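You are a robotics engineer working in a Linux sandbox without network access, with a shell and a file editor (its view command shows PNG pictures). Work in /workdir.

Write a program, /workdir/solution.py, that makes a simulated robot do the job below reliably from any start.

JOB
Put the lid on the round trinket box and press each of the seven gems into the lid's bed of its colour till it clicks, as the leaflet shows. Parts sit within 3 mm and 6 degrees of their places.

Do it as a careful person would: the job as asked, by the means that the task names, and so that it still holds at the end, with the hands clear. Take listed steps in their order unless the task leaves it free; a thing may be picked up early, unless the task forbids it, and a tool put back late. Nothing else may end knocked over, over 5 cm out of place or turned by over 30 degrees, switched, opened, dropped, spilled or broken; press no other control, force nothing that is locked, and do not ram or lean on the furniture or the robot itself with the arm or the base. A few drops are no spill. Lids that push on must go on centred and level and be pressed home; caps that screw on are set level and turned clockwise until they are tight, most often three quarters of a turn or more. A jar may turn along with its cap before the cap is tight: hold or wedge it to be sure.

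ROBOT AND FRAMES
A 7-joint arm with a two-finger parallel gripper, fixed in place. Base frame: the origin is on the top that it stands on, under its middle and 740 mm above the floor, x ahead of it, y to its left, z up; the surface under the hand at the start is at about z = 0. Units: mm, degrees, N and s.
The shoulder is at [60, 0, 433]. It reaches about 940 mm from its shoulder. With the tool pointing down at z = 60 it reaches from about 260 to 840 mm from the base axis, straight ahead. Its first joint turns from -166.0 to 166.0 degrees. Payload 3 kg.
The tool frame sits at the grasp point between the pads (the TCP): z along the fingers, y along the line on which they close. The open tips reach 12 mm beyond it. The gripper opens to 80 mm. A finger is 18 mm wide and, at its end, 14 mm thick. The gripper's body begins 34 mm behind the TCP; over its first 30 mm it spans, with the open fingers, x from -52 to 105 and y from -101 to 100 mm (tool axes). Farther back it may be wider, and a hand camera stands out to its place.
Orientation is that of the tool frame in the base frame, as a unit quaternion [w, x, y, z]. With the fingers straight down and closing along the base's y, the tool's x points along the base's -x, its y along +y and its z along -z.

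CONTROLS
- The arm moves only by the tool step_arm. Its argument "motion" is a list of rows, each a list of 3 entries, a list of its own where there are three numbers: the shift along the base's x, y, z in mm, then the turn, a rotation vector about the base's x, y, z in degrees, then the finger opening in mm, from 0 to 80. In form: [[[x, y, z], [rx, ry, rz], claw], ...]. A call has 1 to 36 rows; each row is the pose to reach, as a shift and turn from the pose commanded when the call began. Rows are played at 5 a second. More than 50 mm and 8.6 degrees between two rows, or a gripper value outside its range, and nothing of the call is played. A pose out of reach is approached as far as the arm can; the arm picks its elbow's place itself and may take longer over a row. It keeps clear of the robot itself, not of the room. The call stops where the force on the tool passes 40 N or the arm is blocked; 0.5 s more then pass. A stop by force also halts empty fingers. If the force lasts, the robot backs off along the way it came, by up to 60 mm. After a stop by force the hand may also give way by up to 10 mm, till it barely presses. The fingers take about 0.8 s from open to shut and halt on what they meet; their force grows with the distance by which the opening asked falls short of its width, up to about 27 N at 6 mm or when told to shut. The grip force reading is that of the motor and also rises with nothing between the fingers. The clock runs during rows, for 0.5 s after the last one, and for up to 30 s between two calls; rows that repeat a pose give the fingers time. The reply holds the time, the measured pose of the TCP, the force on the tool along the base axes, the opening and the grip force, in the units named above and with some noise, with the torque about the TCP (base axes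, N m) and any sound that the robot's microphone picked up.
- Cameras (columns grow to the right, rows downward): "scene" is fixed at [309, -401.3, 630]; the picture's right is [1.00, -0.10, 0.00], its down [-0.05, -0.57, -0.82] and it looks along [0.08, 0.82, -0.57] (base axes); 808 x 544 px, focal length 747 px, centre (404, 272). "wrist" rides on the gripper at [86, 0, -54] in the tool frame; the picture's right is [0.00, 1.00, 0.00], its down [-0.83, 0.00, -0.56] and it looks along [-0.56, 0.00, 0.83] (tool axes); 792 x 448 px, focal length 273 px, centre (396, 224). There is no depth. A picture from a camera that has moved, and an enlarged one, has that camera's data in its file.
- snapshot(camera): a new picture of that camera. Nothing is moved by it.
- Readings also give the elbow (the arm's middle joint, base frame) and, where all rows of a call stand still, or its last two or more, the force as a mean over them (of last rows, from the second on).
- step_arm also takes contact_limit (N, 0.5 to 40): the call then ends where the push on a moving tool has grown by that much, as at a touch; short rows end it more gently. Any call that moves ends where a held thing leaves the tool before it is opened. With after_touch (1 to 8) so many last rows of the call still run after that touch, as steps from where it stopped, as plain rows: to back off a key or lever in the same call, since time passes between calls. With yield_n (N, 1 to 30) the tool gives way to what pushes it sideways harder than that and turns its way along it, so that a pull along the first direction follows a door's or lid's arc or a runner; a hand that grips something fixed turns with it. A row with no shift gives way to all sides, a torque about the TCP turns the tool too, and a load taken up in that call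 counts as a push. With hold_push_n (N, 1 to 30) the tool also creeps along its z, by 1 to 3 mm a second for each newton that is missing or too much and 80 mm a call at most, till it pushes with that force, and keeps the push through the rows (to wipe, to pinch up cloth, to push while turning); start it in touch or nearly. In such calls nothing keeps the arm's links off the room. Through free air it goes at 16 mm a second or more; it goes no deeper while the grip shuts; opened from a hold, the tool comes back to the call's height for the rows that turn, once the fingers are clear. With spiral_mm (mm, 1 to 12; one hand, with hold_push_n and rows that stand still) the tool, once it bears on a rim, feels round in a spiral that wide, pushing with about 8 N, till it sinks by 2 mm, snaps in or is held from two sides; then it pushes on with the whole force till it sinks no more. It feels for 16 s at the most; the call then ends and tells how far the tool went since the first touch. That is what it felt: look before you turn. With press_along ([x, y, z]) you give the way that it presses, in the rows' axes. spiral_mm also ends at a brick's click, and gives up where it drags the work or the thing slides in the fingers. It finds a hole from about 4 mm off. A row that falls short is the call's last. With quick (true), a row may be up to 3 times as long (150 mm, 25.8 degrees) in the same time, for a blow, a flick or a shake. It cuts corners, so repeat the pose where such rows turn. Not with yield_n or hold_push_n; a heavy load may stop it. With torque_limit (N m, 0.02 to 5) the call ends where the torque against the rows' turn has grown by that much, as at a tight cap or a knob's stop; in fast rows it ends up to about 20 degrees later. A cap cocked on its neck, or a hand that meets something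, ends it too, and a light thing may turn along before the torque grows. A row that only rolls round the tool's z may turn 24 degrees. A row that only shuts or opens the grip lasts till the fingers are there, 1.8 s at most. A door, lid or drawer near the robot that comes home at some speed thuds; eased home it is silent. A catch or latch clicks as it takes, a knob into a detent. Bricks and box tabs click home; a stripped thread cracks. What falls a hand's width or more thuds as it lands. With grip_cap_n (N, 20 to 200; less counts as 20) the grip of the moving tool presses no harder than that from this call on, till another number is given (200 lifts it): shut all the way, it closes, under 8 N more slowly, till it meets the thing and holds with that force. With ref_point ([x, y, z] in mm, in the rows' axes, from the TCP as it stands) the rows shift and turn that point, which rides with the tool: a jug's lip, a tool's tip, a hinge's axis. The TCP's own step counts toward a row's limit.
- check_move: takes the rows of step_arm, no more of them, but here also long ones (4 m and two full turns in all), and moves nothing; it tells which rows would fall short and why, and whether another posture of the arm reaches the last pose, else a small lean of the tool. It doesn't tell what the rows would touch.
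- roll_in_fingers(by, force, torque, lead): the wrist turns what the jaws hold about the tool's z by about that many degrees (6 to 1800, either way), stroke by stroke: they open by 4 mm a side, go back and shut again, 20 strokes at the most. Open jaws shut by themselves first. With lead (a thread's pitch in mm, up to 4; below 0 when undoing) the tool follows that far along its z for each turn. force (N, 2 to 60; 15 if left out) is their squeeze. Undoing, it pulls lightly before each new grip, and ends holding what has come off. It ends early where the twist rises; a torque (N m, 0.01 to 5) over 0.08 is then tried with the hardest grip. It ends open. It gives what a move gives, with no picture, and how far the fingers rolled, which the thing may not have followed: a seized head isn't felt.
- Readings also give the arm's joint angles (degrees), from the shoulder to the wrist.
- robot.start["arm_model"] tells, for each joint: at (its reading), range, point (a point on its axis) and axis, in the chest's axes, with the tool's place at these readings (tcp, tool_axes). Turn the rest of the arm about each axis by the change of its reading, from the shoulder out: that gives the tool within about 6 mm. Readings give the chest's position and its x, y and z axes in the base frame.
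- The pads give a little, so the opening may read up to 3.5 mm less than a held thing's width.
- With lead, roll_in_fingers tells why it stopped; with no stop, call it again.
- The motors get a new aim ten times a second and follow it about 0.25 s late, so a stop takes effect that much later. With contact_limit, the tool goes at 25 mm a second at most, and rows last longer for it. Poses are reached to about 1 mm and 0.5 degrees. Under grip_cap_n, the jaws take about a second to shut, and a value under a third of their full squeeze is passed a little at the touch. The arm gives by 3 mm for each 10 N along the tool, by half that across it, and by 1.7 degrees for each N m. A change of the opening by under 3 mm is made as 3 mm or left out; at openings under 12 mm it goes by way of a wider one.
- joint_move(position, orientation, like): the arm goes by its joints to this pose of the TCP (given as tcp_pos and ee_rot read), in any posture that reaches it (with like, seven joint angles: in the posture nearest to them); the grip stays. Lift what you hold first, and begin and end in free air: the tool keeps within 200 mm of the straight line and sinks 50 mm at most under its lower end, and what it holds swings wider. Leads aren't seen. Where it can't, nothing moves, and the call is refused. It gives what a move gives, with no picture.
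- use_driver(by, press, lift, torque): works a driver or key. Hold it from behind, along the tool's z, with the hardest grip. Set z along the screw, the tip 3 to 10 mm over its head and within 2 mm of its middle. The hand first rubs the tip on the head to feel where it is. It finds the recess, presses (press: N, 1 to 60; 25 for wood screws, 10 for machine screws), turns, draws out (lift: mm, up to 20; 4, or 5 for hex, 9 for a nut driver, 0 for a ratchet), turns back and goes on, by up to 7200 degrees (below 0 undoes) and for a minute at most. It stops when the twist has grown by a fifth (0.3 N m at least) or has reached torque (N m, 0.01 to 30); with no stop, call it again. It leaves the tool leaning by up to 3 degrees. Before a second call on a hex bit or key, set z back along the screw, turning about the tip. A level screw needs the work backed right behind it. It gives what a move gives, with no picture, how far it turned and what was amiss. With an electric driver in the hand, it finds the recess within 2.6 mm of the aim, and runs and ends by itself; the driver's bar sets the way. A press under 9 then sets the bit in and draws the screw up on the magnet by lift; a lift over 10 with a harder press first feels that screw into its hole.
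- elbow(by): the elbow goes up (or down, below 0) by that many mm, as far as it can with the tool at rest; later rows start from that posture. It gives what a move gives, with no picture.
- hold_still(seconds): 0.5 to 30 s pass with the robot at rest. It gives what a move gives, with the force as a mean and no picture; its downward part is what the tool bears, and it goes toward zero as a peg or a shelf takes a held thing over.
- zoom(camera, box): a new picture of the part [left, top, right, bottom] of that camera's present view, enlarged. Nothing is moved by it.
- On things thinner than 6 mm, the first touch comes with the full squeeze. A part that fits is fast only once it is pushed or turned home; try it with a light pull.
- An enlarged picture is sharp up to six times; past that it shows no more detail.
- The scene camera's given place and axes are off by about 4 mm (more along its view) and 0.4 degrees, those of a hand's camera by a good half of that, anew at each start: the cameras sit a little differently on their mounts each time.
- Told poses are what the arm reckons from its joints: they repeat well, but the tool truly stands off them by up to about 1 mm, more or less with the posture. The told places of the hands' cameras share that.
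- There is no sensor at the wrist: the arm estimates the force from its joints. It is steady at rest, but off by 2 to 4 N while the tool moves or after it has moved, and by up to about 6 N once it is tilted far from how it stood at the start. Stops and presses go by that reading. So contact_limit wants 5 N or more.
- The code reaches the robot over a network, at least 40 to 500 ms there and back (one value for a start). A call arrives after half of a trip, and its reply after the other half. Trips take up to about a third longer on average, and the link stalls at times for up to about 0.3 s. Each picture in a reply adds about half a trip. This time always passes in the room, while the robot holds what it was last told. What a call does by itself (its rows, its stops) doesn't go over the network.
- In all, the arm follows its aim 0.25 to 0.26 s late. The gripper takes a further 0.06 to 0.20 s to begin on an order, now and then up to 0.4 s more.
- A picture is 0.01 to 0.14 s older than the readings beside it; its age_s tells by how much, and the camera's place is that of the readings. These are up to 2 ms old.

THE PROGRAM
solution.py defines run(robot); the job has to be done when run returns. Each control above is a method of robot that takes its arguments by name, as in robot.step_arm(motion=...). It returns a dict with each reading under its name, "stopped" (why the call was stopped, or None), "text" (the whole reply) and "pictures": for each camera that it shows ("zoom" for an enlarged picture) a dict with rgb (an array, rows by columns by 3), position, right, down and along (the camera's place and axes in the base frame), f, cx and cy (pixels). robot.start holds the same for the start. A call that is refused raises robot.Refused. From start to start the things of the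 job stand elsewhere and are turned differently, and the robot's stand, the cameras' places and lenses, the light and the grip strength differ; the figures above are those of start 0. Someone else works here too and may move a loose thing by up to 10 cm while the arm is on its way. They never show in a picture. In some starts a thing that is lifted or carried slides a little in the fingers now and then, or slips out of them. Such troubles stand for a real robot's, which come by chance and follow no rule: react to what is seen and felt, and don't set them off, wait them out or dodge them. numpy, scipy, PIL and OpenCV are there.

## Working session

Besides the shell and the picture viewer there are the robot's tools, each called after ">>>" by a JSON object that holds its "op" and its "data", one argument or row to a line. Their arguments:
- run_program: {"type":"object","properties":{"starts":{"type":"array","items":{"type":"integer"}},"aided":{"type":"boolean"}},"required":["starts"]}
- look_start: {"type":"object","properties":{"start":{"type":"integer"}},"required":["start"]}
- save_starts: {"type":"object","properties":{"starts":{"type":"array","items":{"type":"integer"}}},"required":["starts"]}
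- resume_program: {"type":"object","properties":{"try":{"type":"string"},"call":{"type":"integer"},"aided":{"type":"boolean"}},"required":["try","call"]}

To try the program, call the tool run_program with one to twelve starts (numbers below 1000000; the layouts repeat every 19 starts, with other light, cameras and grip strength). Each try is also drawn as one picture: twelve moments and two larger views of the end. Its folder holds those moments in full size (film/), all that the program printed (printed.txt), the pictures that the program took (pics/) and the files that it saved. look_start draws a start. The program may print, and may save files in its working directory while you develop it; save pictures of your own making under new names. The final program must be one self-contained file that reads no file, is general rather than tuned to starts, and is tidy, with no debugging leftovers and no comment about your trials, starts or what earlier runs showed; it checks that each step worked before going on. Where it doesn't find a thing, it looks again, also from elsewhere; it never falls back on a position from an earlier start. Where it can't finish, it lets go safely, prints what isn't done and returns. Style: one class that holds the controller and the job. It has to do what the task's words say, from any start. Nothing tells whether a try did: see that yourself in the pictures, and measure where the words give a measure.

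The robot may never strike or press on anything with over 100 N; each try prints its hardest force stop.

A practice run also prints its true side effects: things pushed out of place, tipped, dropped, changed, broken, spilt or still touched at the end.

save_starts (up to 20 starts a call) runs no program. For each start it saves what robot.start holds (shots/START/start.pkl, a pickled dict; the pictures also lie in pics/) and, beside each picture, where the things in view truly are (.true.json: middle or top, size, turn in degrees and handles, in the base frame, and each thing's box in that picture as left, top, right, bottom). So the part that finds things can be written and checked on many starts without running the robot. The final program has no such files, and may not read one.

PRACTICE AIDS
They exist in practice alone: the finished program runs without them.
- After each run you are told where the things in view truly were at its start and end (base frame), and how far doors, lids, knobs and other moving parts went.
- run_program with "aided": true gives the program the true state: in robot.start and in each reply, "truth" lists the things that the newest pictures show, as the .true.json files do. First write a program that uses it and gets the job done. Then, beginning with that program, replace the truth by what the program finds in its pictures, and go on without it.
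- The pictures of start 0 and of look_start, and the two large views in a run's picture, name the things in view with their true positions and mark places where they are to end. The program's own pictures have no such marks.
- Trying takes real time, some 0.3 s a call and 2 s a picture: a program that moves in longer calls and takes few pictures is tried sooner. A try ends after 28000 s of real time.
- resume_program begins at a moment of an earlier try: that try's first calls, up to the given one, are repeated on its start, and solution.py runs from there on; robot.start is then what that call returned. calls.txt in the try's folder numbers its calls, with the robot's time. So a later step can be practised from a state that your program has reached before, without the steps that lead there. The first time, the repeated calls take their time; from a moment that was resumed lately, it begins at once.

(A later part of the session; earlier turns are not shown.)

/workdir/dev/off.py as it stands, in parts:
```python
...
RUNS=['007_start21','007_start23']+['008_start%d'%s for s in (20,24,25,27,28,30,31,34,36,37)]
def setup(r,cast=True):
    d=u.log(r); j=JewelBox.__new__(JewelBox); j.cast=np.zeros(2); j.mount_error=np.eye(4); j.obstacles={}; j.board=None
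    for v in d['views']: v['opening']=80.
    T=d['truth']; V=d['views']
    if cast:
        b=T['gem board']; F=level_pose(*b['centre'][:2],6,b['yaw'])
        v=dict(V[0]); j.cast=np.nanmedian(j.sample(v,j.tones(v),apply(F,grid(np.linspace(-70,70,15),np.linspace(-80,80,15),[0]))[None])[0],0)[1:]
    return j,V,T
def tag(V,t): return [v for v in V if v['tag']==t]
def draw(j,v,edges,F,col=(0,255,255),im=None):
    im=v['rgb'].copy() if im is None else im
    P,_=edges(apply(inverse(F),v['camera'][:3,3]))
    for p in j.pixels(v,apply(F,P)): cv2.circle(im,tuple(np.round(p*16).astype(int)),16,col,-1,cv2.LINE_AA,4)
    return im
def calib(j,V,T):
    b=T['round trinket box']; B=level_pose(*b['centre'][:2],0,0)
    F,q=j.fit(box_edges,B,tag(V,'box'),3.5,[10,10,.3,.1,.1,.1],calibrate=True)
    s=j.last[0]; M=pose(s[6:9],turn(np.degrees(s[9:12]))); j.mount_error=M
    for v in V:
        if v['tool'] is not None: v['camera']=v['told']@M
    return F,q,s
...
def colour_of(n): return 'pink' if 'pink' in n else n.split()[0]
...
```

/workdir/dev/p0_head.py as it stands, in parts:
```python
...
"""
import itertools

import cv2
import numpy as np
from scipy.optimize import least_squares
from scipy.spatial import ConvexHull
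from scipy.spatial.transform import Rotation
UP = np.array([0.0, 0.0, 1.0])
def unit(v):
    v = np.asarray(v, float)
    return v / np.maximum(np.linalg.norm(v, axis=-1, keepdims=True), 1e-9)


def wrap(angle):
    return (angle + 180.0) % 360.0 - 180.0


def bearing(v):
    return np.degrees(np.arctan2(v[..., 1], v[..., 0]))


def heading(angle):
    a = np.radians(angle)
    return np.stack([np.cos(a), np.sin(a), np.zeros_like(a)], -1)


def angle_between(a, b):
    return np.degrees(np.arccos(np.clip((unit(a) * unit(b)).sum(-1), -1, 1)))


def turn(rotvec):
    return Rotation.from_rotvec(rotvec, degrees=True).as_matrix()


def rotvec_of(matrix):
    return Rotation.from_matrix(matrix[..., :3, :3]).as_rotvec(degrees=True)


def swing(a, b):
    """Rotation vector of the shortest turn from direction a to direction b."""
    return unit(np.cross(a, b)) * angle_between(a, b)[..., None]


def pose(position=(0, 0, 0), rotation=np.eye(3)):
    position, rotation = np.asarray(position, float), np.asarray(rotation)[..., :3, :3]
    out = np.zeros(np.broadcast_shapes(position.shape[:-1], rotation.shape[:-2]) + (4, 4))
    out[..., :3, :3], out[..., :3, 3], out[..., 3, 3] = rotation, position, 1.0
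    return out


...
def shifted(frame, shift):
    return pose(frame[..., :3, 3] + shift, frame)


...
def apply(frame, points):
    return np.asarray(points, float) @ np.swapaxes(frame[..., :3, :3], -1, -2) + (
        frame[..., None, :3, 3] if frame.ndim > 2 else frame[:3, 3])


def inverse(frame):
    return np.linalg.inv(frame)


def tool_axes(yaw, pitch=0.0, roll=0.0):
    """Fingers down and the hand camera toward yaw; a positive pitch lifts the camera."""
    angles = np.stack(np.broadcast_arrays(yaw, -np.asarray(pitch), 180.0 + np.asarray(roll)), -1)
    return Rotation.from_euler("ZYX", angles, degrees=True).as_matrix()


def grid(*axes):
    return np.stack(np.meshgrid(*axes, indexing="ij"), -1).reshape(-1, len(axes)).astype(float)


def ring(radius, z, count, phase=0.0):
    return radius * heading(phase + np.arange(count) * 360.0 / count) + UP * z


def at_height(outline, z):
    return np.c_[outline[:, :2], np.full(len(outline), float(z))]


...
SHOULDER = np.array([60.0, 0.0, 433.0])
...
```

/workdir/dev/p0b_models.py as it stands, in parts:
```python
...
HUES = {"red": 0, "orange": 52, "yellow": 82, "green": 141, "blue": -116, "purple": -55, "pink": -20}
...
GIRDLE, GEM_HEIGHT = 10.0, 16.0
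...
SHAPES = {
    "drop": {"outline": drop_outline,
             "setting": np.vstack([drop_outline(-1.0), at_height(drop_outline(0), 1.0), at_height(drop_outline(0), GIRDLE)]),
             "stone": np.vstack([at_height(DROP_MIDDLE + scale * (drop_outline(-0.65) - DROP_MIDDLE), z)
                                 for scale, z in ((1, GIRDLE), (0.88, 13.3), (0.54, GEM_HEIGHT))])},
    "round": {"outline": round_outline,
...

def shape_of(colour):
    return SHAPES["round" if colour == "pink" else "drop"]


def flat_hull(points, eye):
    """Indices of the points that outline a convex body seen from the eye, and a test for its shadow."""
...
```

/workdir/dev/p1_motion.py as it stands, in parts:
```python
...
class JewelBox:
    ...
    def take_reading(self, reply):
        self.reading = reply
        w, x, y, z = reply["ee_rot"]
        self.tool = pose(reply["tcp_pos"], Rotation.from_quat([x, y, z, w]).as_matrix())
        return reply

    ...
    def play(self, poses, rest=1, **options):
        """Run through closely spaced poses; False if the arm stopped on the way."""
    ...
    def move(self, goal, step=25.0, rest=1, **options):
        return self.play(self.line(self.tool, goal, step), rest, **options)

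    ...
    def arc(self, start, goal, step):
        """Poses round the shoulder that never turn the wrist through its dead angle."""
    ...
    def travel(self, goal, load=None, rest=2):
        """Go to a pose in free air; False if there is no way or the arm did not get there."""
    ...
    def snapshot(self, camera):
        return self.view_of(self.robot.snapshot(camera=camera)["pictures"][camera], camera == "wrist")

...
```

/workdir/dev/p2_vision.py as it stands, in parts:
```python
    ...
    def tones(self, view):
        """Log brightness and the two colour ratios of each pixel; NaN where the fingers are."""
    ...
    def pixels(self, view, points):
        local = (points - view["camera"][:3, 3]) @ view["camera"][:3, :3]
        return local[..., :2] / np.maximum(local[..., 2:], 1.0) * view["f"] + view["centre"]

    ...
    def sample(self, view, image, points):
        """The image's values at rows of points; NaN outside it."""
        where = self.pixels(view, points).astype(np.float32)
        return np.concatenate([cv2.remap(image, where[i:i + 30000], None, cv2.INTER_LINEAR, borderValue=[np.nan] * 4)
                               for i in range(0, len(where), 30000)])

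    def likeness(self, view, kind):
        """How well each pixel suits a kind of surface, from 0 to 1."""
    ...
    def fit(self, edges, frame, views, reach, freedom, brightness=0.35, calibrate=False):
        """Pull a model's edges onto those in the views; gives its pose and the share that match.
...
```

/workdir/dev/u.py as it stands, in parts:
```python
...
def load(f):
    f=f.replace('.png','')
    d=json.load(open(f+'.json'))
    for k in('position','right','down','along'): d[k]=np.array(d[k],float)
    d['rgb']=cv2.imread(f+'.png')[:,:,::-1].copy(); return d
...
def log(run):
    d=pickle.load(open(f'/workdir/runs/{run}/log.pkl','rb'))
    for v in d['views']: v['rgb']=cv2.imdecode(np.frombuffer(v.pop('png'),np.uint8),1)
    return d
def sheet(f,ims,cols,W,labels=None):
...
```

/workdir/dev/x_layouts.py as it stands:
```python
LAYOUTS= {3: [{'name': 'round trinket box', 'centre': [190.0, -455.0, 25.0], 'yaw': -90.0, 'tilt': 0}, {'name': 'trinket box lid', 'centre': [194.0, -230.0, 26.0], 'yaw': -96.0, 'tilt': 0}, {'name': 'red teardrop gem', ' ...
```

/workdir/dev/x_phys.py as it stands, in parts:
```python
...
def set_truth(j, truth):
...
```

View /workdir/view/a.png

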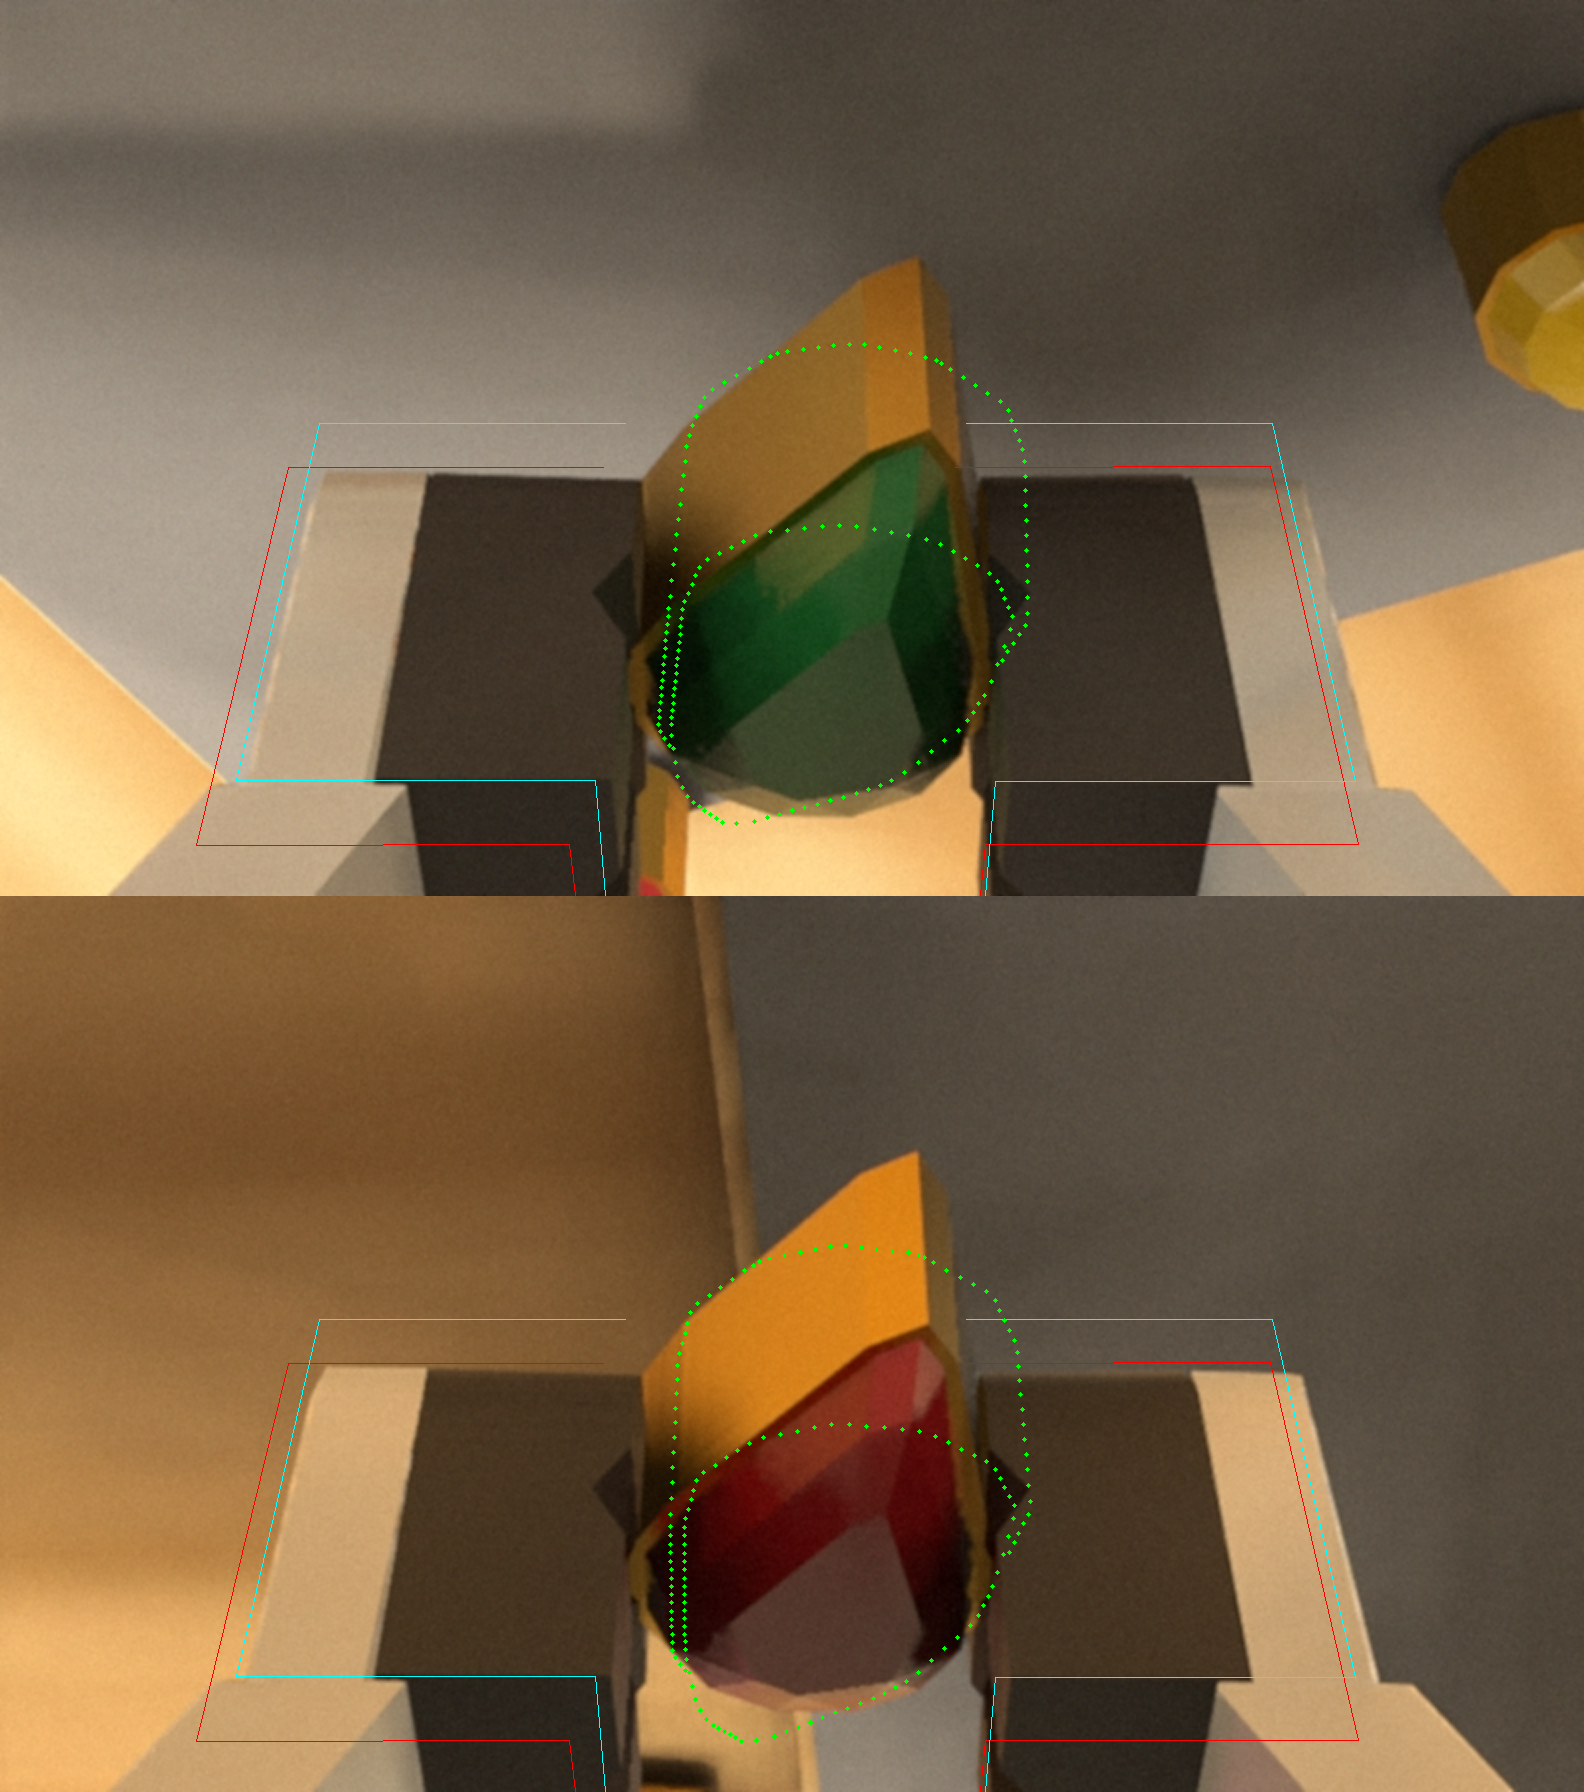

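```bash
cd /workdir; sed -n '1,/^def run/p' dev/x_phys.py | head -n -1 > dev/x_common.py
cat >> dev/x_common.py <<'E'
def begin(robot):
    j=JewelBox(robot)
    b=[t for t in robot.start['truth'] if t['name']=='round trinket box'][0]['centre']; y=[t for t in robot.start['truth'] if t['name'].startswith('yellow')][0]['centre']
    lay=min(LAYOUTS.values(),key=lambda l:sum(np.linalg.norm(np.array(t['centre'])-q) for t in l for n,q in(('round trinket box',b),('yellow teardrop gem',y)) if t['name']==n))
    return j,set_truth(j,lay+robot.start['truth'])
E
cat > dev/x_touch.py <<'E'
def run(robot):
    j,T=begin(robot)
    box=np.array(T['round trinket box']['centre']); p=box+heading(T['gem board']['yaw']-90)*190+heading(T['gem board']['yaw'])*30; p[2]=0
    az=bearing(p-SHOULDER); print(p,np.linalg.norm((p-SHOULDER)[:2]))
    j.opening=17.
    j.travel(pose(p+UP*130,tool_axes(az+180)))
    for dy,pitches in((180,(0,20,45,55,62,-15,-22,-30)),(0,(0,45,55,-22)),(270,(0,45,55,-22)),(100,(45,))):
        j.play(j.arc(j.tool,pose(p+UP*130,tool_axes(az+dy)),40),2)
        for pt in pitches:
            A=tool_axes(az+dy,pt)
            j.move(pose(p+UP*90,A),30,2)
            ok=np.linalg.norm(rotvec_of(pose(p,A)@inverse(j.tool)))
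            j.move(pose(p+UP*(40 if -25<pt<50 else 70),A),20,2)
            j.move(pose(p-UP*0,A),2.5,1,contact_limit=7)
            z=j.tool[2,3]; c=np.cos(np.radians(pt)); s=abs(np.sin(np.radians(pt)))
            print(dy,pt,'err',round(ok,1),'z',z,'model',round(12*c+9*s,1),'F',j.reading['force'],np.round(j.reading['joint angles']),bool(j.reading['stopped']),j.reading['ft_torque'])
            if pt in(45,55,-22): robot.snapshot(camera='scene')
            j.move(shifted(j.tool,UP*50),25,0)
        j.move(pose(p+UP*130,tool_axes(az+dy)),30,2)
        q=j.reading['joint angles']; j.take_reading(robot.elbow(by=150)); print('elbow',q,j.reading['joint angles'],j.reading['text'].split('\n')[-1])
E
cat dev/p0_head.py dev/p1_motion.py dev/x_layouts.py dev/x_common.py dev/x_touch.py > solution.py
```

```text
(no output)
```

>>> {"op": "run_program", "data": {
  "starts": [20],
  "aided": true
}}

```text
start 20: the program ran to its end; ended at 184 s after 98 calls; force stops 0; side effects: none; picture: runs/010_start20/film.png
truly, at the start (base frame, mm): round trinket box middle [190.0, -455.0, 25.0], turned -90.0 degrees; trinket box lid middle [208.0, -245.0, 26.0], turned -72.0 degrees; red teardrop gem middle [135.0, -716.0, 14.0], turned -109.0 degrees; orange teardrop gem middle [201.0, -594.0, 14.0], turned -30.0 degrees; yellow teardrop gem middle [239.0, -687.0, 14.0], turned 158.0 degrees; green teardrop gem middle [200.0, -642.0, 14.0], turned -42.0 degrees; blue teardrop gem middle [310.0, -589.0, 8.0], turned -50.0 degrees; purple teardrop gem middle [136.0, -605.0, 14.0], turned 10.0 degrees; round pink gem middle [255.0, -741.0, 9.0], turned 170.0 degrees; jewelled box leaflet middle [436.0, -442.0, 133.0], turned -91.0 degrees; lid board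 middle [208.0, -245.0, 3.0], turned -72.0 degrees
truly, at the end (base frame, mm): round trinket box middle [190.0, -455.0, 25.0], turned -90.0 degrees; trinket box lid middle [208.0, -245.0, 26.0], turned -72.0 degrees; red teardrop gem middle [135.0, -716.0, 14.0], turned -109.0 degrees; orange teardrop gem middle [201.0, -594.0, 14.0], turned -30.0 degrees; yellow teardrop gem middle [239.0, -687.0, 14.0], turned 158.0 degrees; green teardrop gem middle [200.0, -642.0, 14.0], turned -42.0 degrees; blue teardrop gem middle [310.0, -589.0, 8.0], turned -50.0 degrees; purple teardrop gem middle [136.0, -605.0, 14.0], turned 10.0 degrees; round pink gem middle [255.0, -741.0, 9.0], turned 170.0 degrees; gem board middle [200.0, -645.0, 3.0], turned -90.0 degrees; lid board middle [208.0, -245.0, 3.0], turned -72.0 degrees; jewelled box leaflet middle [436.0, -442.0, 133.0], turned -91.0 degrees
.3, -1.0, 4.2] [-76.  50. -18. 115.  26.  40. -17.] True [0.13, -0.04, -0.09]
180 45 err 0.3 z 15.1 model 14.8 F [-1.7, -1.3, 3.3] [-80.  63. -19.  90.  18.  76. -11.] True [0.24, 0.01, -0.11]
180 55 err 0.3 z 16.6 model 14.3 F [-2.3, -0.2, 2.0] [-82.  70. -19.  78.  17.  91. -10.] True [0.19, 0.09, -0.15]
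180 62 err 0.3 z 24.8 model 13.6 F [-1.6, -1.5, 4.4] [-84.  75. -18.  68.  15. 102.  -9.] True [-0.01, 0.22, -0.04]
180 -15 err 0.3 z 14.4 model 13.9 F [-0.8, 0.1, 2.4] [-108.   51.   17.  132.   38.  -21.  -40.] True [0.01, -0.11, -0.08]
180 -22 err 0.4 z 15.0 model 14.5 F [-0.2, -0.9, 2.5] [-116.   55.   23.  134.   29.  -32.  -37.] True [0.21, -0.02, -0.35]
180 -30 err 3.0 z 72.3 model 14.9 F [-0.5, -2.1, 1.7] [-96.  43.  -2. 143.  -2. -33.   2.] False [0.02, -0.02, -0.28]
elbow [-100.0, 25.8, 2.4, 137.5, -2.7, 16.9, 1.7] [-100.0, 25.8, 2.4, 137.5, -2.7, 16.9, 1.7] chest axes: [[1.0, 0.0, 0.0], [0.0, 1.0, 0.0], [0.0, 0.0, 1.0]]
0 0 err 0.2 z 12.7 model 12.0 F [-2.0, -0.1, 1.5] [-126.   50.   20.  123.  -62.   17. -135.] True [0.01, -0.36, -0.08]
0 45 err 0.8 z 59.5 model 14.8 F [1.4, 0.0, 3.1] [-164.   64.   49.  134. -164.   42.  -67.] False [0.02, 0.05, -0.31]
0 55 err 9.1 z 91.4 model 14.3 F [-0.3, 0.1, 0.6] [-164.   58.   51.  137. -164.   42.  -63.] False [-0.03, -0.05, -0.16]
0 -22 err 0.6 z 15.0 model 14.5 F [-1.3, -2.4, 3.4] [-135.   59.   35.  111.  -46.   52. -152.] True [0.22, -0.07, -0.02]
elbow [-145.1, 36.4, 41.2, 133.3, -54.0, 28.8, -142.7] [-119.1, 27.7, 18.1, 136.4, -25.7, 19.1, -161.6] chest axes: [[1.0, 0.0, 0.0], [0.0, 1.0, 0.0], [0.0, 0.0, 1.0]]
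270 0 err 0.3 z 12.5 model 12.0 F [-0.1, -3.1, 3.4] [-98.  46.   0. 129.  -2.   5. -88.] True [0.3, 0.03, -0.07]
270 45 err 0.6 z 15.0 model 14.8 F [-0.7, -1.6, 3.1] [-45.  62. -37. 121. -17.  27. -47.] True [0.31, -0.21, -0.31]
270 55 err 0.2 z 16.5 model 14.3 F [-2.7, 0.0, 3.2] [-40.  66. -39. 117. -19.  36. -42.] True [0.28, -0.22, -0.14]
270 -22 err 0.2 z 15.3 model 14.5 F [0.9, -1.7, 1.9] [-131.   51.   26.  127.    7.   11. -113.] True [0.2, 0.17, 0.07]
elbow [-101.4, 25.9, 3.5, 137.4, -4.8, 16.9, -86.3] [-101.4, 26.0, 3.5, 137.4, -4.8, 16.9, -86.4] chest axes: [[1.0, 0.0, 0.0], [0.0, 1.0, 0.0], [0.0, 0.0, 1.0]]
100 45 err 0.1 z 15.2 model 14.8 F [-0.9, -0.9, 1.7] [-98.  52. -10. 112.  64.  58.  16.] True [0.04, 0.1, -0.05]
elbow [-61.9, 30.9, -29.5, 134.9, 40.9, 22.9, 50.7] [-70.2, 28.7, -22.1, 135.9, 31.8, 20.2, 57.0] chest axes: [[1.0, 0.0, 0.0], [0.0, 1.0, 0.0], [0.0, 0.0, 1.0]]
```

```bash
cd /workdir; cat > dev/p3_find.py <<'E'

    # ---------------------------------------------------------------- gems in pictures

    def tangent_planes(self, views, place):
        """Planes through each camera that touch the vivid patch at the place: normals and offsets."""
        normals, offsets = [], []
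        for view in views:
            scale = view["f"] / np.linalg.norm(place - view["camera"][:3, 3])
            brush = cv2.getStructuringElement(cv2.MORPH_ELLIPSE, (int(0.5 * scale) * 2 + 1,) * 2)
            mask = cv2.morphologyEx((self.likeness(view, "vivid") > 0.5).astype(np.uint8), cv2.MORPH_CLOSE, brush)
            labels = cv2.connectedComponents(cv2.morphologyEx(mask, cv2.MORPH_OPEN, brush))[1]
            rows, columns = np.nonzero(labels)
            apart = np.linalg.norm(np.c_[columns, rows] - self.pixels(view, place), axis=1) / scale
            votes = np.bincount(labels[rows, columns], apart < 10, minlength=1)
            if votes.max() < 25 * scale ** 2:
                continue
            patch = np.c_[columns, rows][(labels[rows, columns] == votes.argmax()) & (apart < 24)]
            rays = self.rays(view, cv2.convexHull(patch.astype(np.float32))[:, 0])
            middle = unit(rays.mean(0))
            sides = ring(1, 0, 24) @ turn(swing(UP, middle)).T
            planes = unit(sides - middle * (sides @ rays.T / (rays @ middle)).max(1, keepdims=True))
            normals.append(planes), offsets.append(planes @ view["camera"][:3, 3])
        return (np.vstack(normals), np.concatenate(offsets)) if len(normals) > 1 else None

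    @staticmethod
    def fill_planes(shape, rotations, normals, offsets):
        """The places at which a gem, turned each way, best touches the planes, and its misfit there."""
        ways = (normals @ rotations).astype(np.float32).reshape(-1, 3)
        extent = np.full(len(ways), -np.inf, np.float32)
        for corner in np.vstack([shape["setting"], shape["stone"]]).astype(np.float32):
            np.maximum(extent, ways @ corner, out=extent)
        room = offsets - extent.reshape(len(rotations), -1)
        trust = np.ones_like(room)
        for _ in range(4):
            normal = (trust @ (normals[:, :, None] * normals[:, None]).reshape(-1, 9)).reshape(-1, 3, 3)
            places = np.linalg.solve(normal + 1e-9 * np.eye(3), ((trust * room) @ normals)[..., None])[..., 0]
            misfit = 1 + ((room - places @ normals.T) / 0.8) ** 2
            trust = 1 / misfit
        return places, np.log(misfit).mean(1)

    def stone_colour(self, shape, frame, views):
        """The colour that the stone of a gem shows, and the share of it that does so."""
        hull = ConvexHull(shape["stone"])
        corners = shape["stone"][hull.simplices]
        spots = (np.array([[2, 1, 1], [1, 2, 1], [1, 1, 2]]) / 4) @ corners
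        areas = np.linalg.norm(np.cross(corners[:, 1] - corners[:, 0], corners[:, 2] - corners[:, 0]), axis=1)
        votes, total = np.zeros(len(HUES)), 1e-6
        for view in views:
            eye = apply(inverse(frame), view["camera"][:3, 3])
            facing = np.maximum((unit(eye - spots[:, 0]) * hull.equations[:, :3]).sum(1), 0) * areas
            facing[hull.equations[:, 2] < -0.9] = 0
            if eye[2] < GIRDLE:
                facing[flat_hull(shape["setting"], eye)[1](corners.mean(1))] = 0
            colour = self.sample(view, self.tones(view), apply(frame, spots))[..., 1:]
            weight = facing[:, None] * (np.linalg.norm(colour, axis=2) > 0.35)
            nearest = np.abs(wrap(np.nan_to_num(bearing(colour))[..., None] - list(HUES.values()))).argmin(2)
            votes += np.bincount(nearest.ravel(), weight.ravel(), len(HUES))
            total += weight.sum()
        return list(HUES)[votes.argmax()], votes.max() / total

    def recognise_gem(self, views, place):
        """The colour, pose and quality of fit of the gem near the place, however it lies; or None."""
        planes = self.tangent_planes(views, place)
        if planes is None:
            return None
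        found = []
        for name, shape in SHAPES.items():
            rotations = ATTITUDES[::36] if name == "round" else ATTITUDES
            places, misfit = self.fill_planes(shape, rotations, *planes)
            limit = misfit.min() + 0.2
            for _ in range(4):
                best = misfit.argmin()
                if misfit[best] > limit:
                    break
                frame, share = self.fit(partial(gem_edges, shape), pose(places[best], rotations[best]), views,
                                        1.8, [3, 3, 3, 15, 15, 15])
                colour, purity = self.stone_colour(shape, frame, views)
                loose = self.fill_planes(shape, frame[None, :3, :3], *planes)[1][0]
                found.append((share - 0.5 * loose + 0.2 * purity - 0.3 * (shape_of(colour) is not shape), colour, frame, share))
                self.dbg=(loose,purity)
                misfit[(rotations * rotations[best]).sum((1, 2)) > 2.75] = np.inf
        found.sort(key=lambda f: -f[0]); self.found=found
        return found[0][1:]
E
python - <<'E'
import re
s=open('/workdir/dev/p0_head.py').read()
s=s.replace("import itertools\n","import itertools\nfrom functools import partial\n").replace("from scipy.optimize import least_squares\n","")
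open('/workdir/dev/p0_head.py','w').write(s)
s=open('/workdir/dev/p0b_models.py').read()
s=s.replace("def shape_of(colour):",'''def attitudes(count):
    """Rotations spread evenly: so many ways for the z axis, each with 36 turns about it."""
    k = grid(np.arange(count), np.arange(36))
    angles = np.c_[137.508 * k[:, 0], np.degrees(np.arccos(1 - 2 * k[:, 0] / (count - 1))), 10 * k[:, 1]]
    return Rotation.from_euler("ZYZ", angles, degrees=True).as_matrix()


ATTITUDES = attitudes(360)


def shape_of(colour):''')
open('/workdir/dev/p0b_models.py','w').write(s)
E
cat > dev/t8.py <<'E'
exec(open('/workdir/dev/off.py').read())
ims=[];lab=[];res={}
rs=np.random.RandomState(0)
for r in RUNS:
    j,V,T=setup(r); F,q,s=calib(j,V,T)
    for n,t in T.items():
        vs=tag(V,n)
        if n.endswith('gem') and len(vs)>=2:
            t0=time.time(); o=j.recognise_gem(vs,np.array(t['centre'])+rs.randn(3)*2); dt=time.time()-t0
            if o is None: print(r,n,'none'); continue
            c,G,q=o; tilt=angle_between(G[:3,2],UP); mid=apply(G,[0,0 if c=='pink' else 4.75,8]); res[r,n]=G
            bad=c!=colour_of(n) or abs(tilt-t['tilt'])>4 or np.linalg.norm(mid-t['centre'])>3 or q<.65
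            if bad or t['tilt']:
                print(r,n[:8],c,'tilt',round(tilt),t['tilt'],mid-t['centre'],round(q,2),np.array([f[0] for f in j.found]),round(dt,1),'BAD' if bad else '')
            if bad: ims+=[draw(j,v,partial(gem_edges,shape_of(c)),G)[:,170:620] for v in (vs*2)[:3]]; lab+=[r+n]*3
pickle.dump(res,open('/tmp/gems.pkl','wb'))
if ims: u.sheet('view/a.png',ims[:24],6,300,lab)
E
time python dev/t8.py
```

```text
007_start21 blue tea blue tilt 46 44 [ 0.71 -1.05  2.53] 0.75 [ 0.86 -0.46 -0.48 -0.55 -0.59] 0.3 
007_start23 orange t orange tilt 23 23 [-1.15  1.22  2.16] 0.71 [ 0.86  0.73 -0.26 -0.28 -0.33 -0.37] 0.3 
007_start23 purple t purple tilt 96 90 [-0.77  0.1  -0.68] 0.68 [ 0.7  -0.25 -0.4  -0.44 -0.45] 0.3 BAD
008_start20 blue tea blue tilt 95 90 [ 1.33 -0.6  -1.2 ] 0.72 [ 0.78  0.76 -0.21 -0.3  -0.36 -0.41] 0.3 BAD
008_start20 round pi red tilt 95 90 [ 4.6  -1.57  0.42] 0.78 [0.48 0.32] 0.2 BAD
008_start24 yellow t yellow tilt 51 46 [-0.97  1.34  1.79] 0.68 [ 0.75 -0.46 -0.48 -0.5  -0.54] 0.3 BAD
008_start25 green te green tilt 27 23 [-0.25  0.16  0.95] 0.81 [ 0.89  0.84  0.76 -0.34 -0.36 -0.43 -0.43] 0.3 
008_start25 purple t purple tilt 95 90 [0.95 0.05 1.61] 0.7 [ 0.78  0.78 -0.34 -0.48 -0.53 -0.58] 0.3 BAD
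008_start25 round pi pink tilt 30 29 [-0.16  0.19  1.88] 0.77 [ 0.84  0.75  0.39  0.37  0.17  0.13  0.09 -0.13] 0.3 
008_start27 orange t orange tilt 2 0 [-3.29 -1.63  0.63] 0.79 [ 0.71  0.56  0.55  0.44 -0.1  -0.11 -0.12 -0.13] 0.4 BAD
008_start27 green te green tilt 38 35 [-1.26 -1.35  0.56] 0.8 [ 0.84  0.53 -0.35 -0.47 -0.5  -0.5 ] 0.2 
008_start28 red tear red tilt 17 17 [ 0.26 -0.16  0.86] 0.74 [ 0.87  0.87 -0.22 -0.24 -0.25 -0.28] 0.3 
008_start28 blue tea blue tilt 22 23 [-0.62  1.24  1.41] 0.76 [ 0.9   0.81 -0.43 -0.45 -0.45 -0.46] 0.3 
008_start28 purple t purple tilt 97 90 [-1.34 -1.71  1.13] 0.65 [ 0.73 -0.31 -0.35 -0.43 -0.47] 0.3 BAD
008_start30 red teardrop gem none
008_start30 yellow t yellow tilt 178 0 [-0.24 -0.5  -3.29] 0.74 [ 0.85  0.83 -0.2  -0.2  -0.21 -0.41] 0.3 BAD
008_start30 purple t purple tilt 94 90 [-0.94 -0.08 -0.66] 0.71 [ 0.79 -0.27 -0.5  -0.53 -0.58] 0.3 BAD
008_start31 round pi pink tilt 37 32 [0.17 0.2  0.68] 0.77 [0.86 0.85 0.81 0.22 0.2  0.19 0.14 0.09] 0.4 BAD
008_start34 yellow t yellow tilt 180 0 [ 1.93  0.69 -3.41] 0.74 [ 0.9   0.85 -0.15 -0.19 -0.22 -0.33] 0.3 BAD
008_start34 green te green tilt 22 22 [0.52 0.06 0.51] 0.77 [ 0.84  0.55 -0.14 -0.14 -0.27 -0.4 ] 0.3 
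008_start34 blue tea blue tilt 38 36 [0.27 1.45 2.78] 0.64 [ 0.78  0.5  -0.37 -0.39 -0.4  -0.48] 0.3 BAD
008_start36 orange t orange tilt 96 90 [ 1.01 -1.86 -0.7 ] 0.7 [ 0.82  0.62 -0.22 -0.4  -0.42 -0.43] 0.3 BAD
008_start37 red tear red tilt 97 90 [ 0.68  0.7  -0.01] 0.7 [ 0.75 -0.43 -0.44 -0.52 -0.52] 0.3 BAD
008_start37 purple t purple tilt 99 90 [-0.07 -0.33 -0.96] 0.58 [ 0.59 -0.45 -0.45 -0.45 -0.58] 0.3 BAD
real	0m29.291s
user	0m41.316s
sys	0m0.320s
```

```bash
cd /workdir; cat > dev/t9.py <<'E'
exec(open('/workdir/dev/off.py').read())
res=pickle.load(open('/tmp/gems.pkl','rb')); data=[]
for r in RUNS:
    j,V,T=setup(r); calib(j,V,T); k=0
    for n,t in T.items():
        if (r,n) in res and len(tag(V,n))==3 and abs(angle_between(res[r,n][:3,2],UP)-t['tilt'])<12 and (t['tilt'] or k<1 or 'pink' in n):
            k+=t['tilt']==0; data.append([j,tag(V,n),res[r,n],t,'pink' in n])
P=dict(G=10.,CI=1.,CH=1.,GI=.65,MS=.88,MH=13.3,TS=.54,H=16.,R=8.5,TIPY=18.,SX=2.1,SY=15.9,MY=4.75,  r=8.5,gi=.65,mr=6.9,mh=13.3,tr=4.25)
def build(P):
    global GIRDLE; GIRDLE=P['G']
    def out(margin):
        corners = np.vstack([ring(P['R'], 0, 12)[[5,6,7,8,9,10,11,0,1]], [[P['SX'], P['SY'], 0], [0, P['TIPY'], 0], [-P['SX'], P['SY'], 0]]])
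        normals = unit(np.cross(np.roll(corners, -1, 0) - corners, UP)); before = np.roll(normals, 1, 0)
        return corners + margin * (normals + before) / (1 + (normals * before).sum(1, keepdims=True))
    M=np.array([0,P['MY'],0])
    return [dict(setting=np.vstack([out(-P['CI']),at_height(out(0),P['CH']),at_height(out(0),P['G'])]),stone=np.vstack([at_height(M+s*(out(-P['GI'])-M),z) for s,z in((1,P['G']),(P['MS'],P['MH']),(P['TS'],P['H']))])),
      dict(setting=np.vstack([ring(P['r']-P['CI'],0,16),ring(P['r'],P['CH'],16),ring(P['r'],P['G'],16)]),stone=np.vstack([ring(P['r']-P['gi'],P['G'],16),ring(P['mr'],P['mh'],8),ring(P['tr'],P['H'],8)]))]
def cost(P,pink,keep=False):
    S=build(P); c=[];w=[];e=[]
    for d in data:
        j,vs,G,t,pk=d
        if pk!=pink: continue
        X,q=j.fit(partial(gem_edges,S[pk]),G,vs,.9,[3,3,3,15,15,15])
        c.append(np.average(np.minimum(np.abs(j.last[1]),.4),weights=j.last[2])); w.append(3 if t['tilt']==90 else 1)
        if keep: d[2]=X; e.append((t['tilt'],angle_between(X[:3,2],UP),apply(X,np.vstack([S[pk]['setting']]))[:,2].min(),q))
    if keep: print(np.array(sorted(e)).T)
    return np.average(c,weights=w)
for d in(.5,.3,.2):
  for k in P:
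    pink=k.islower(); dd=d*(.1 if k in('MS','TS') else 2 if k=='MY' else .4 if k in('R','r','GI','gi') else 1)
    y=[cost(dict(P,**{k:P[k]+s*dd}),pink) for s in(-1,0,1)]
    s=np.clip((y[0]-y[2])/2/max(y[0]+y[2]-2*y[1],1e-6),-1.5,1.5); P[k]+=s*dd
  print({k:round(float(v),2) for k,v in P.items()},cost(P,False,True),cost(P,True,True),flush=True)
E
time OMP_NUM_THREADS=1 python dev/t9.py
```

```text
[[ 0.    0.    0.    0.    0.    0.    0.    0.    0.    0.    0.    0.   17.   22.   23.   23.   23.   36.   44.   46.   90.   90.   90.   90.   90.   90.   90.   90.  ]
 [ 0.03  0.03  0.16  0.17  0.19  0.22  0.25  0.26  0.26  0.34  0.36  0.48 16.41 21.25 22.33 22.82 22.91 35.23 43.51 44.13 89.09 89.39 89.52 89.64 90.09 90.21 90.33 90.58]
 [ 6.92  1.06  1.17  7.19  6.93  0.71  6.99  6.59  7.02  6.58  6.65  7.09  0.73  0.96  0.74  0.99  0.81  1.03  0.65  0.75  0.58  0.98  0.33  0.6   0.79  0.48  0.25  1.01]
 [ 0.83  0.89  0.83  0.89  0.92  0.89  0.92  0.85  0.92  0.96  0.92  0.94  0.93  0.93  0.81  0.95  0.84  0.81  0.86  0.75  0.81  0.93  0.89  0.85  0.94  0.87  0.86  0.82]]
[[ 0.    0.    0.    0.    0.    0.    0.    0.    0.   29.   32.   90.  ]
 [ 0.08  0.11  0.13  0.16  0.16  0.24  0.37  0.38  0.47 28.68 31.04 90.15]
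 [ 6.89  7.1   7.3   6.86  6.78  7.13  6.71  6.97  6.56  0.9   0.81  0.88]
 [ 0.92  0.91  0.9   0.98  0.94  0.91  0.86  0.92  0.92  0.84  0.88  0.87]]
{'G': 10.75, 'CI': 0.63, 'CH': 0.74, 'GI': 0.71, 'MS': 0.87, 'MH': 13.29, 'TS': 0.47, 'H': 15.25, 'R': 8.5, 'TIPY': 17.96, 'SX': 2.06, 'SY': 15.87, 'MY': 4.69, 'r': 8.49, 'gi': 0.63, 'mr': 7.04, 'mh': 13.36, 'tr': 4.45} 0.11294333201719678 0.09139544588830475
[[ 0.    0.    0.    0.    0.    0.    0.    0.    0.    0.    0.    0.   17.   22.   23.   23.   23.   36.   44.   46.   90.   90.   90.   90.   90.   90.   90.   90.  ]
 [ 0.08  0.13  0.14  0.16  0.16  0.23  0.24  0.24  0.28  0.31  0.42  0.45 16.41 21.56 22.29 23.11 23.12 35.44 43.59 44.54 89.35 89.66 89.85 89.92 90.35 90.72 90.76 91.07]
 [ 1.04  6.93  1.22  6.94  0.73  6.57  7.15  6.98  7.01  6.57  6.58  7.07  0.78  0.88  0.77  0.94  0.81  1.04  0.66  0.82  0.58  1.04  0.66  0.41  0.8   0.5   0.27  1.  ]
 [ 0.87  0.84  0.82  0.93  0.91  0.86  0.9   0.92  0.92  0.97  0.93  0.93  0.92  0.93  0.81  0.95  0.84  0.81  0.88  0.78  0.82  0.93  0.88  0.88  0.94  0.89  0.85  0.84]]
[[ 0.    0.    0.    0.    0.    0.    0.    0.    0.   29.   32.   90.  ]
 [ 0.08  0.12  0.15  0.16  0.18  0.21  0.37  0.37  0.44 28.55 30.84 90.41]
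 [ 6.94  7.14  6.93  7.36  6.81  7.19  7.03  6.76  6.59  1.    0.95  0.9 ]
 [ 0.93  0.91  0.98  0.91  0.93  0.92  0.93  0.86  0.91  0.86  0.87  0.91]]
{'G': 10.7, 'CI': 0.64, 'CH': 0.74, 'GI': 0.7, 'MS': 0.88, 'MH': 13.35, 'TS': 0.5, 'H': 15.26, 'R': 8.5, 'TIPY': 17.93, 'SX': 2.04, 'SY': 15.87, 'MY': 4.88, 'r': 8.48, 'gi': 0.63, 'mr': 7.03, 'mh': 13.38, 'tr': 4.0} 0.1106226100501638 0.0900036131033133
[[ 0.    0.    0.    0.    0.    0.    0.    0.    0.    0.    0.    0.   17.   22.   23.   23.   23.   36.   44.   46.   90.   90.   90.   90.   90.   90.   90.   90.  ]
 [ 0.02  0.09  0.12  0.19  0.2   0.21  0.21  0.23  0.23  0.31  0.39  0.47 16.38 21.57 22.3  23.13 23.14 35.46 43.49 44.46 89.26 89.63 89.88 89.94 90.22 90.62 90.62 90.93]
 [ 0.98  6.86  6.88  0.65  7.09  1.14  6.5   6.95  6.91  6.5   6.52  6.99  0.75  0.84  0.73  0.76  0.89  1.    0.66  0.81  0.53  1.    0.37  0.65  0.79  0.45  0.26  0.97]
 [ 0.87  0.83  0.93  0.91  0.9   0.82  0.86  0.92  0.93  0.96  0.94  0.94  0.92  0.93  0.8   0.85  0.95  0.83  0.88  0.79  0.83  0.93  0.88  0.88  0.93  0.88  0.84  0.84]]
[[ 0.    0.    0.    0.    0.    0.    0.    0.    0.   29.   32.   90.  ]
 [ 0.07  0.12  0.15  0.16  0.17  0.25  0.38  0.38  0.42 28.58 30.92 90.26]
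 [ 6.84  7.06  6.83  7.27  6.72  7.11  6.71  6.94  6.52  0.96  0.89  0.9 ]
 [ 0.93  0.91  0.98  0.91  0.92  0.92  0.85  0.93  0.91  0.85  0.88  0.91]]
{'G': 10.76, 'CI': 0.71, 'CH': 0.77, 'GI': 0.71, 'MS': 0.88, 'MH': 13.44, 'TS': 0.53, 'H': 15.25, 'R': 8.51, 'TIPY': 17.93, 'SX': 2.05, 'SY': 15.85, 'MY': 4.75, 'r': 8.49, 'gi': 0.63, 'mr': 7.06, 'mh': 13.41, 'tr': 4.3} 0.10891130035717636 0.08887314690906238
real	1m52.827s
user	1m52.246s
sys	0m0.560s
```

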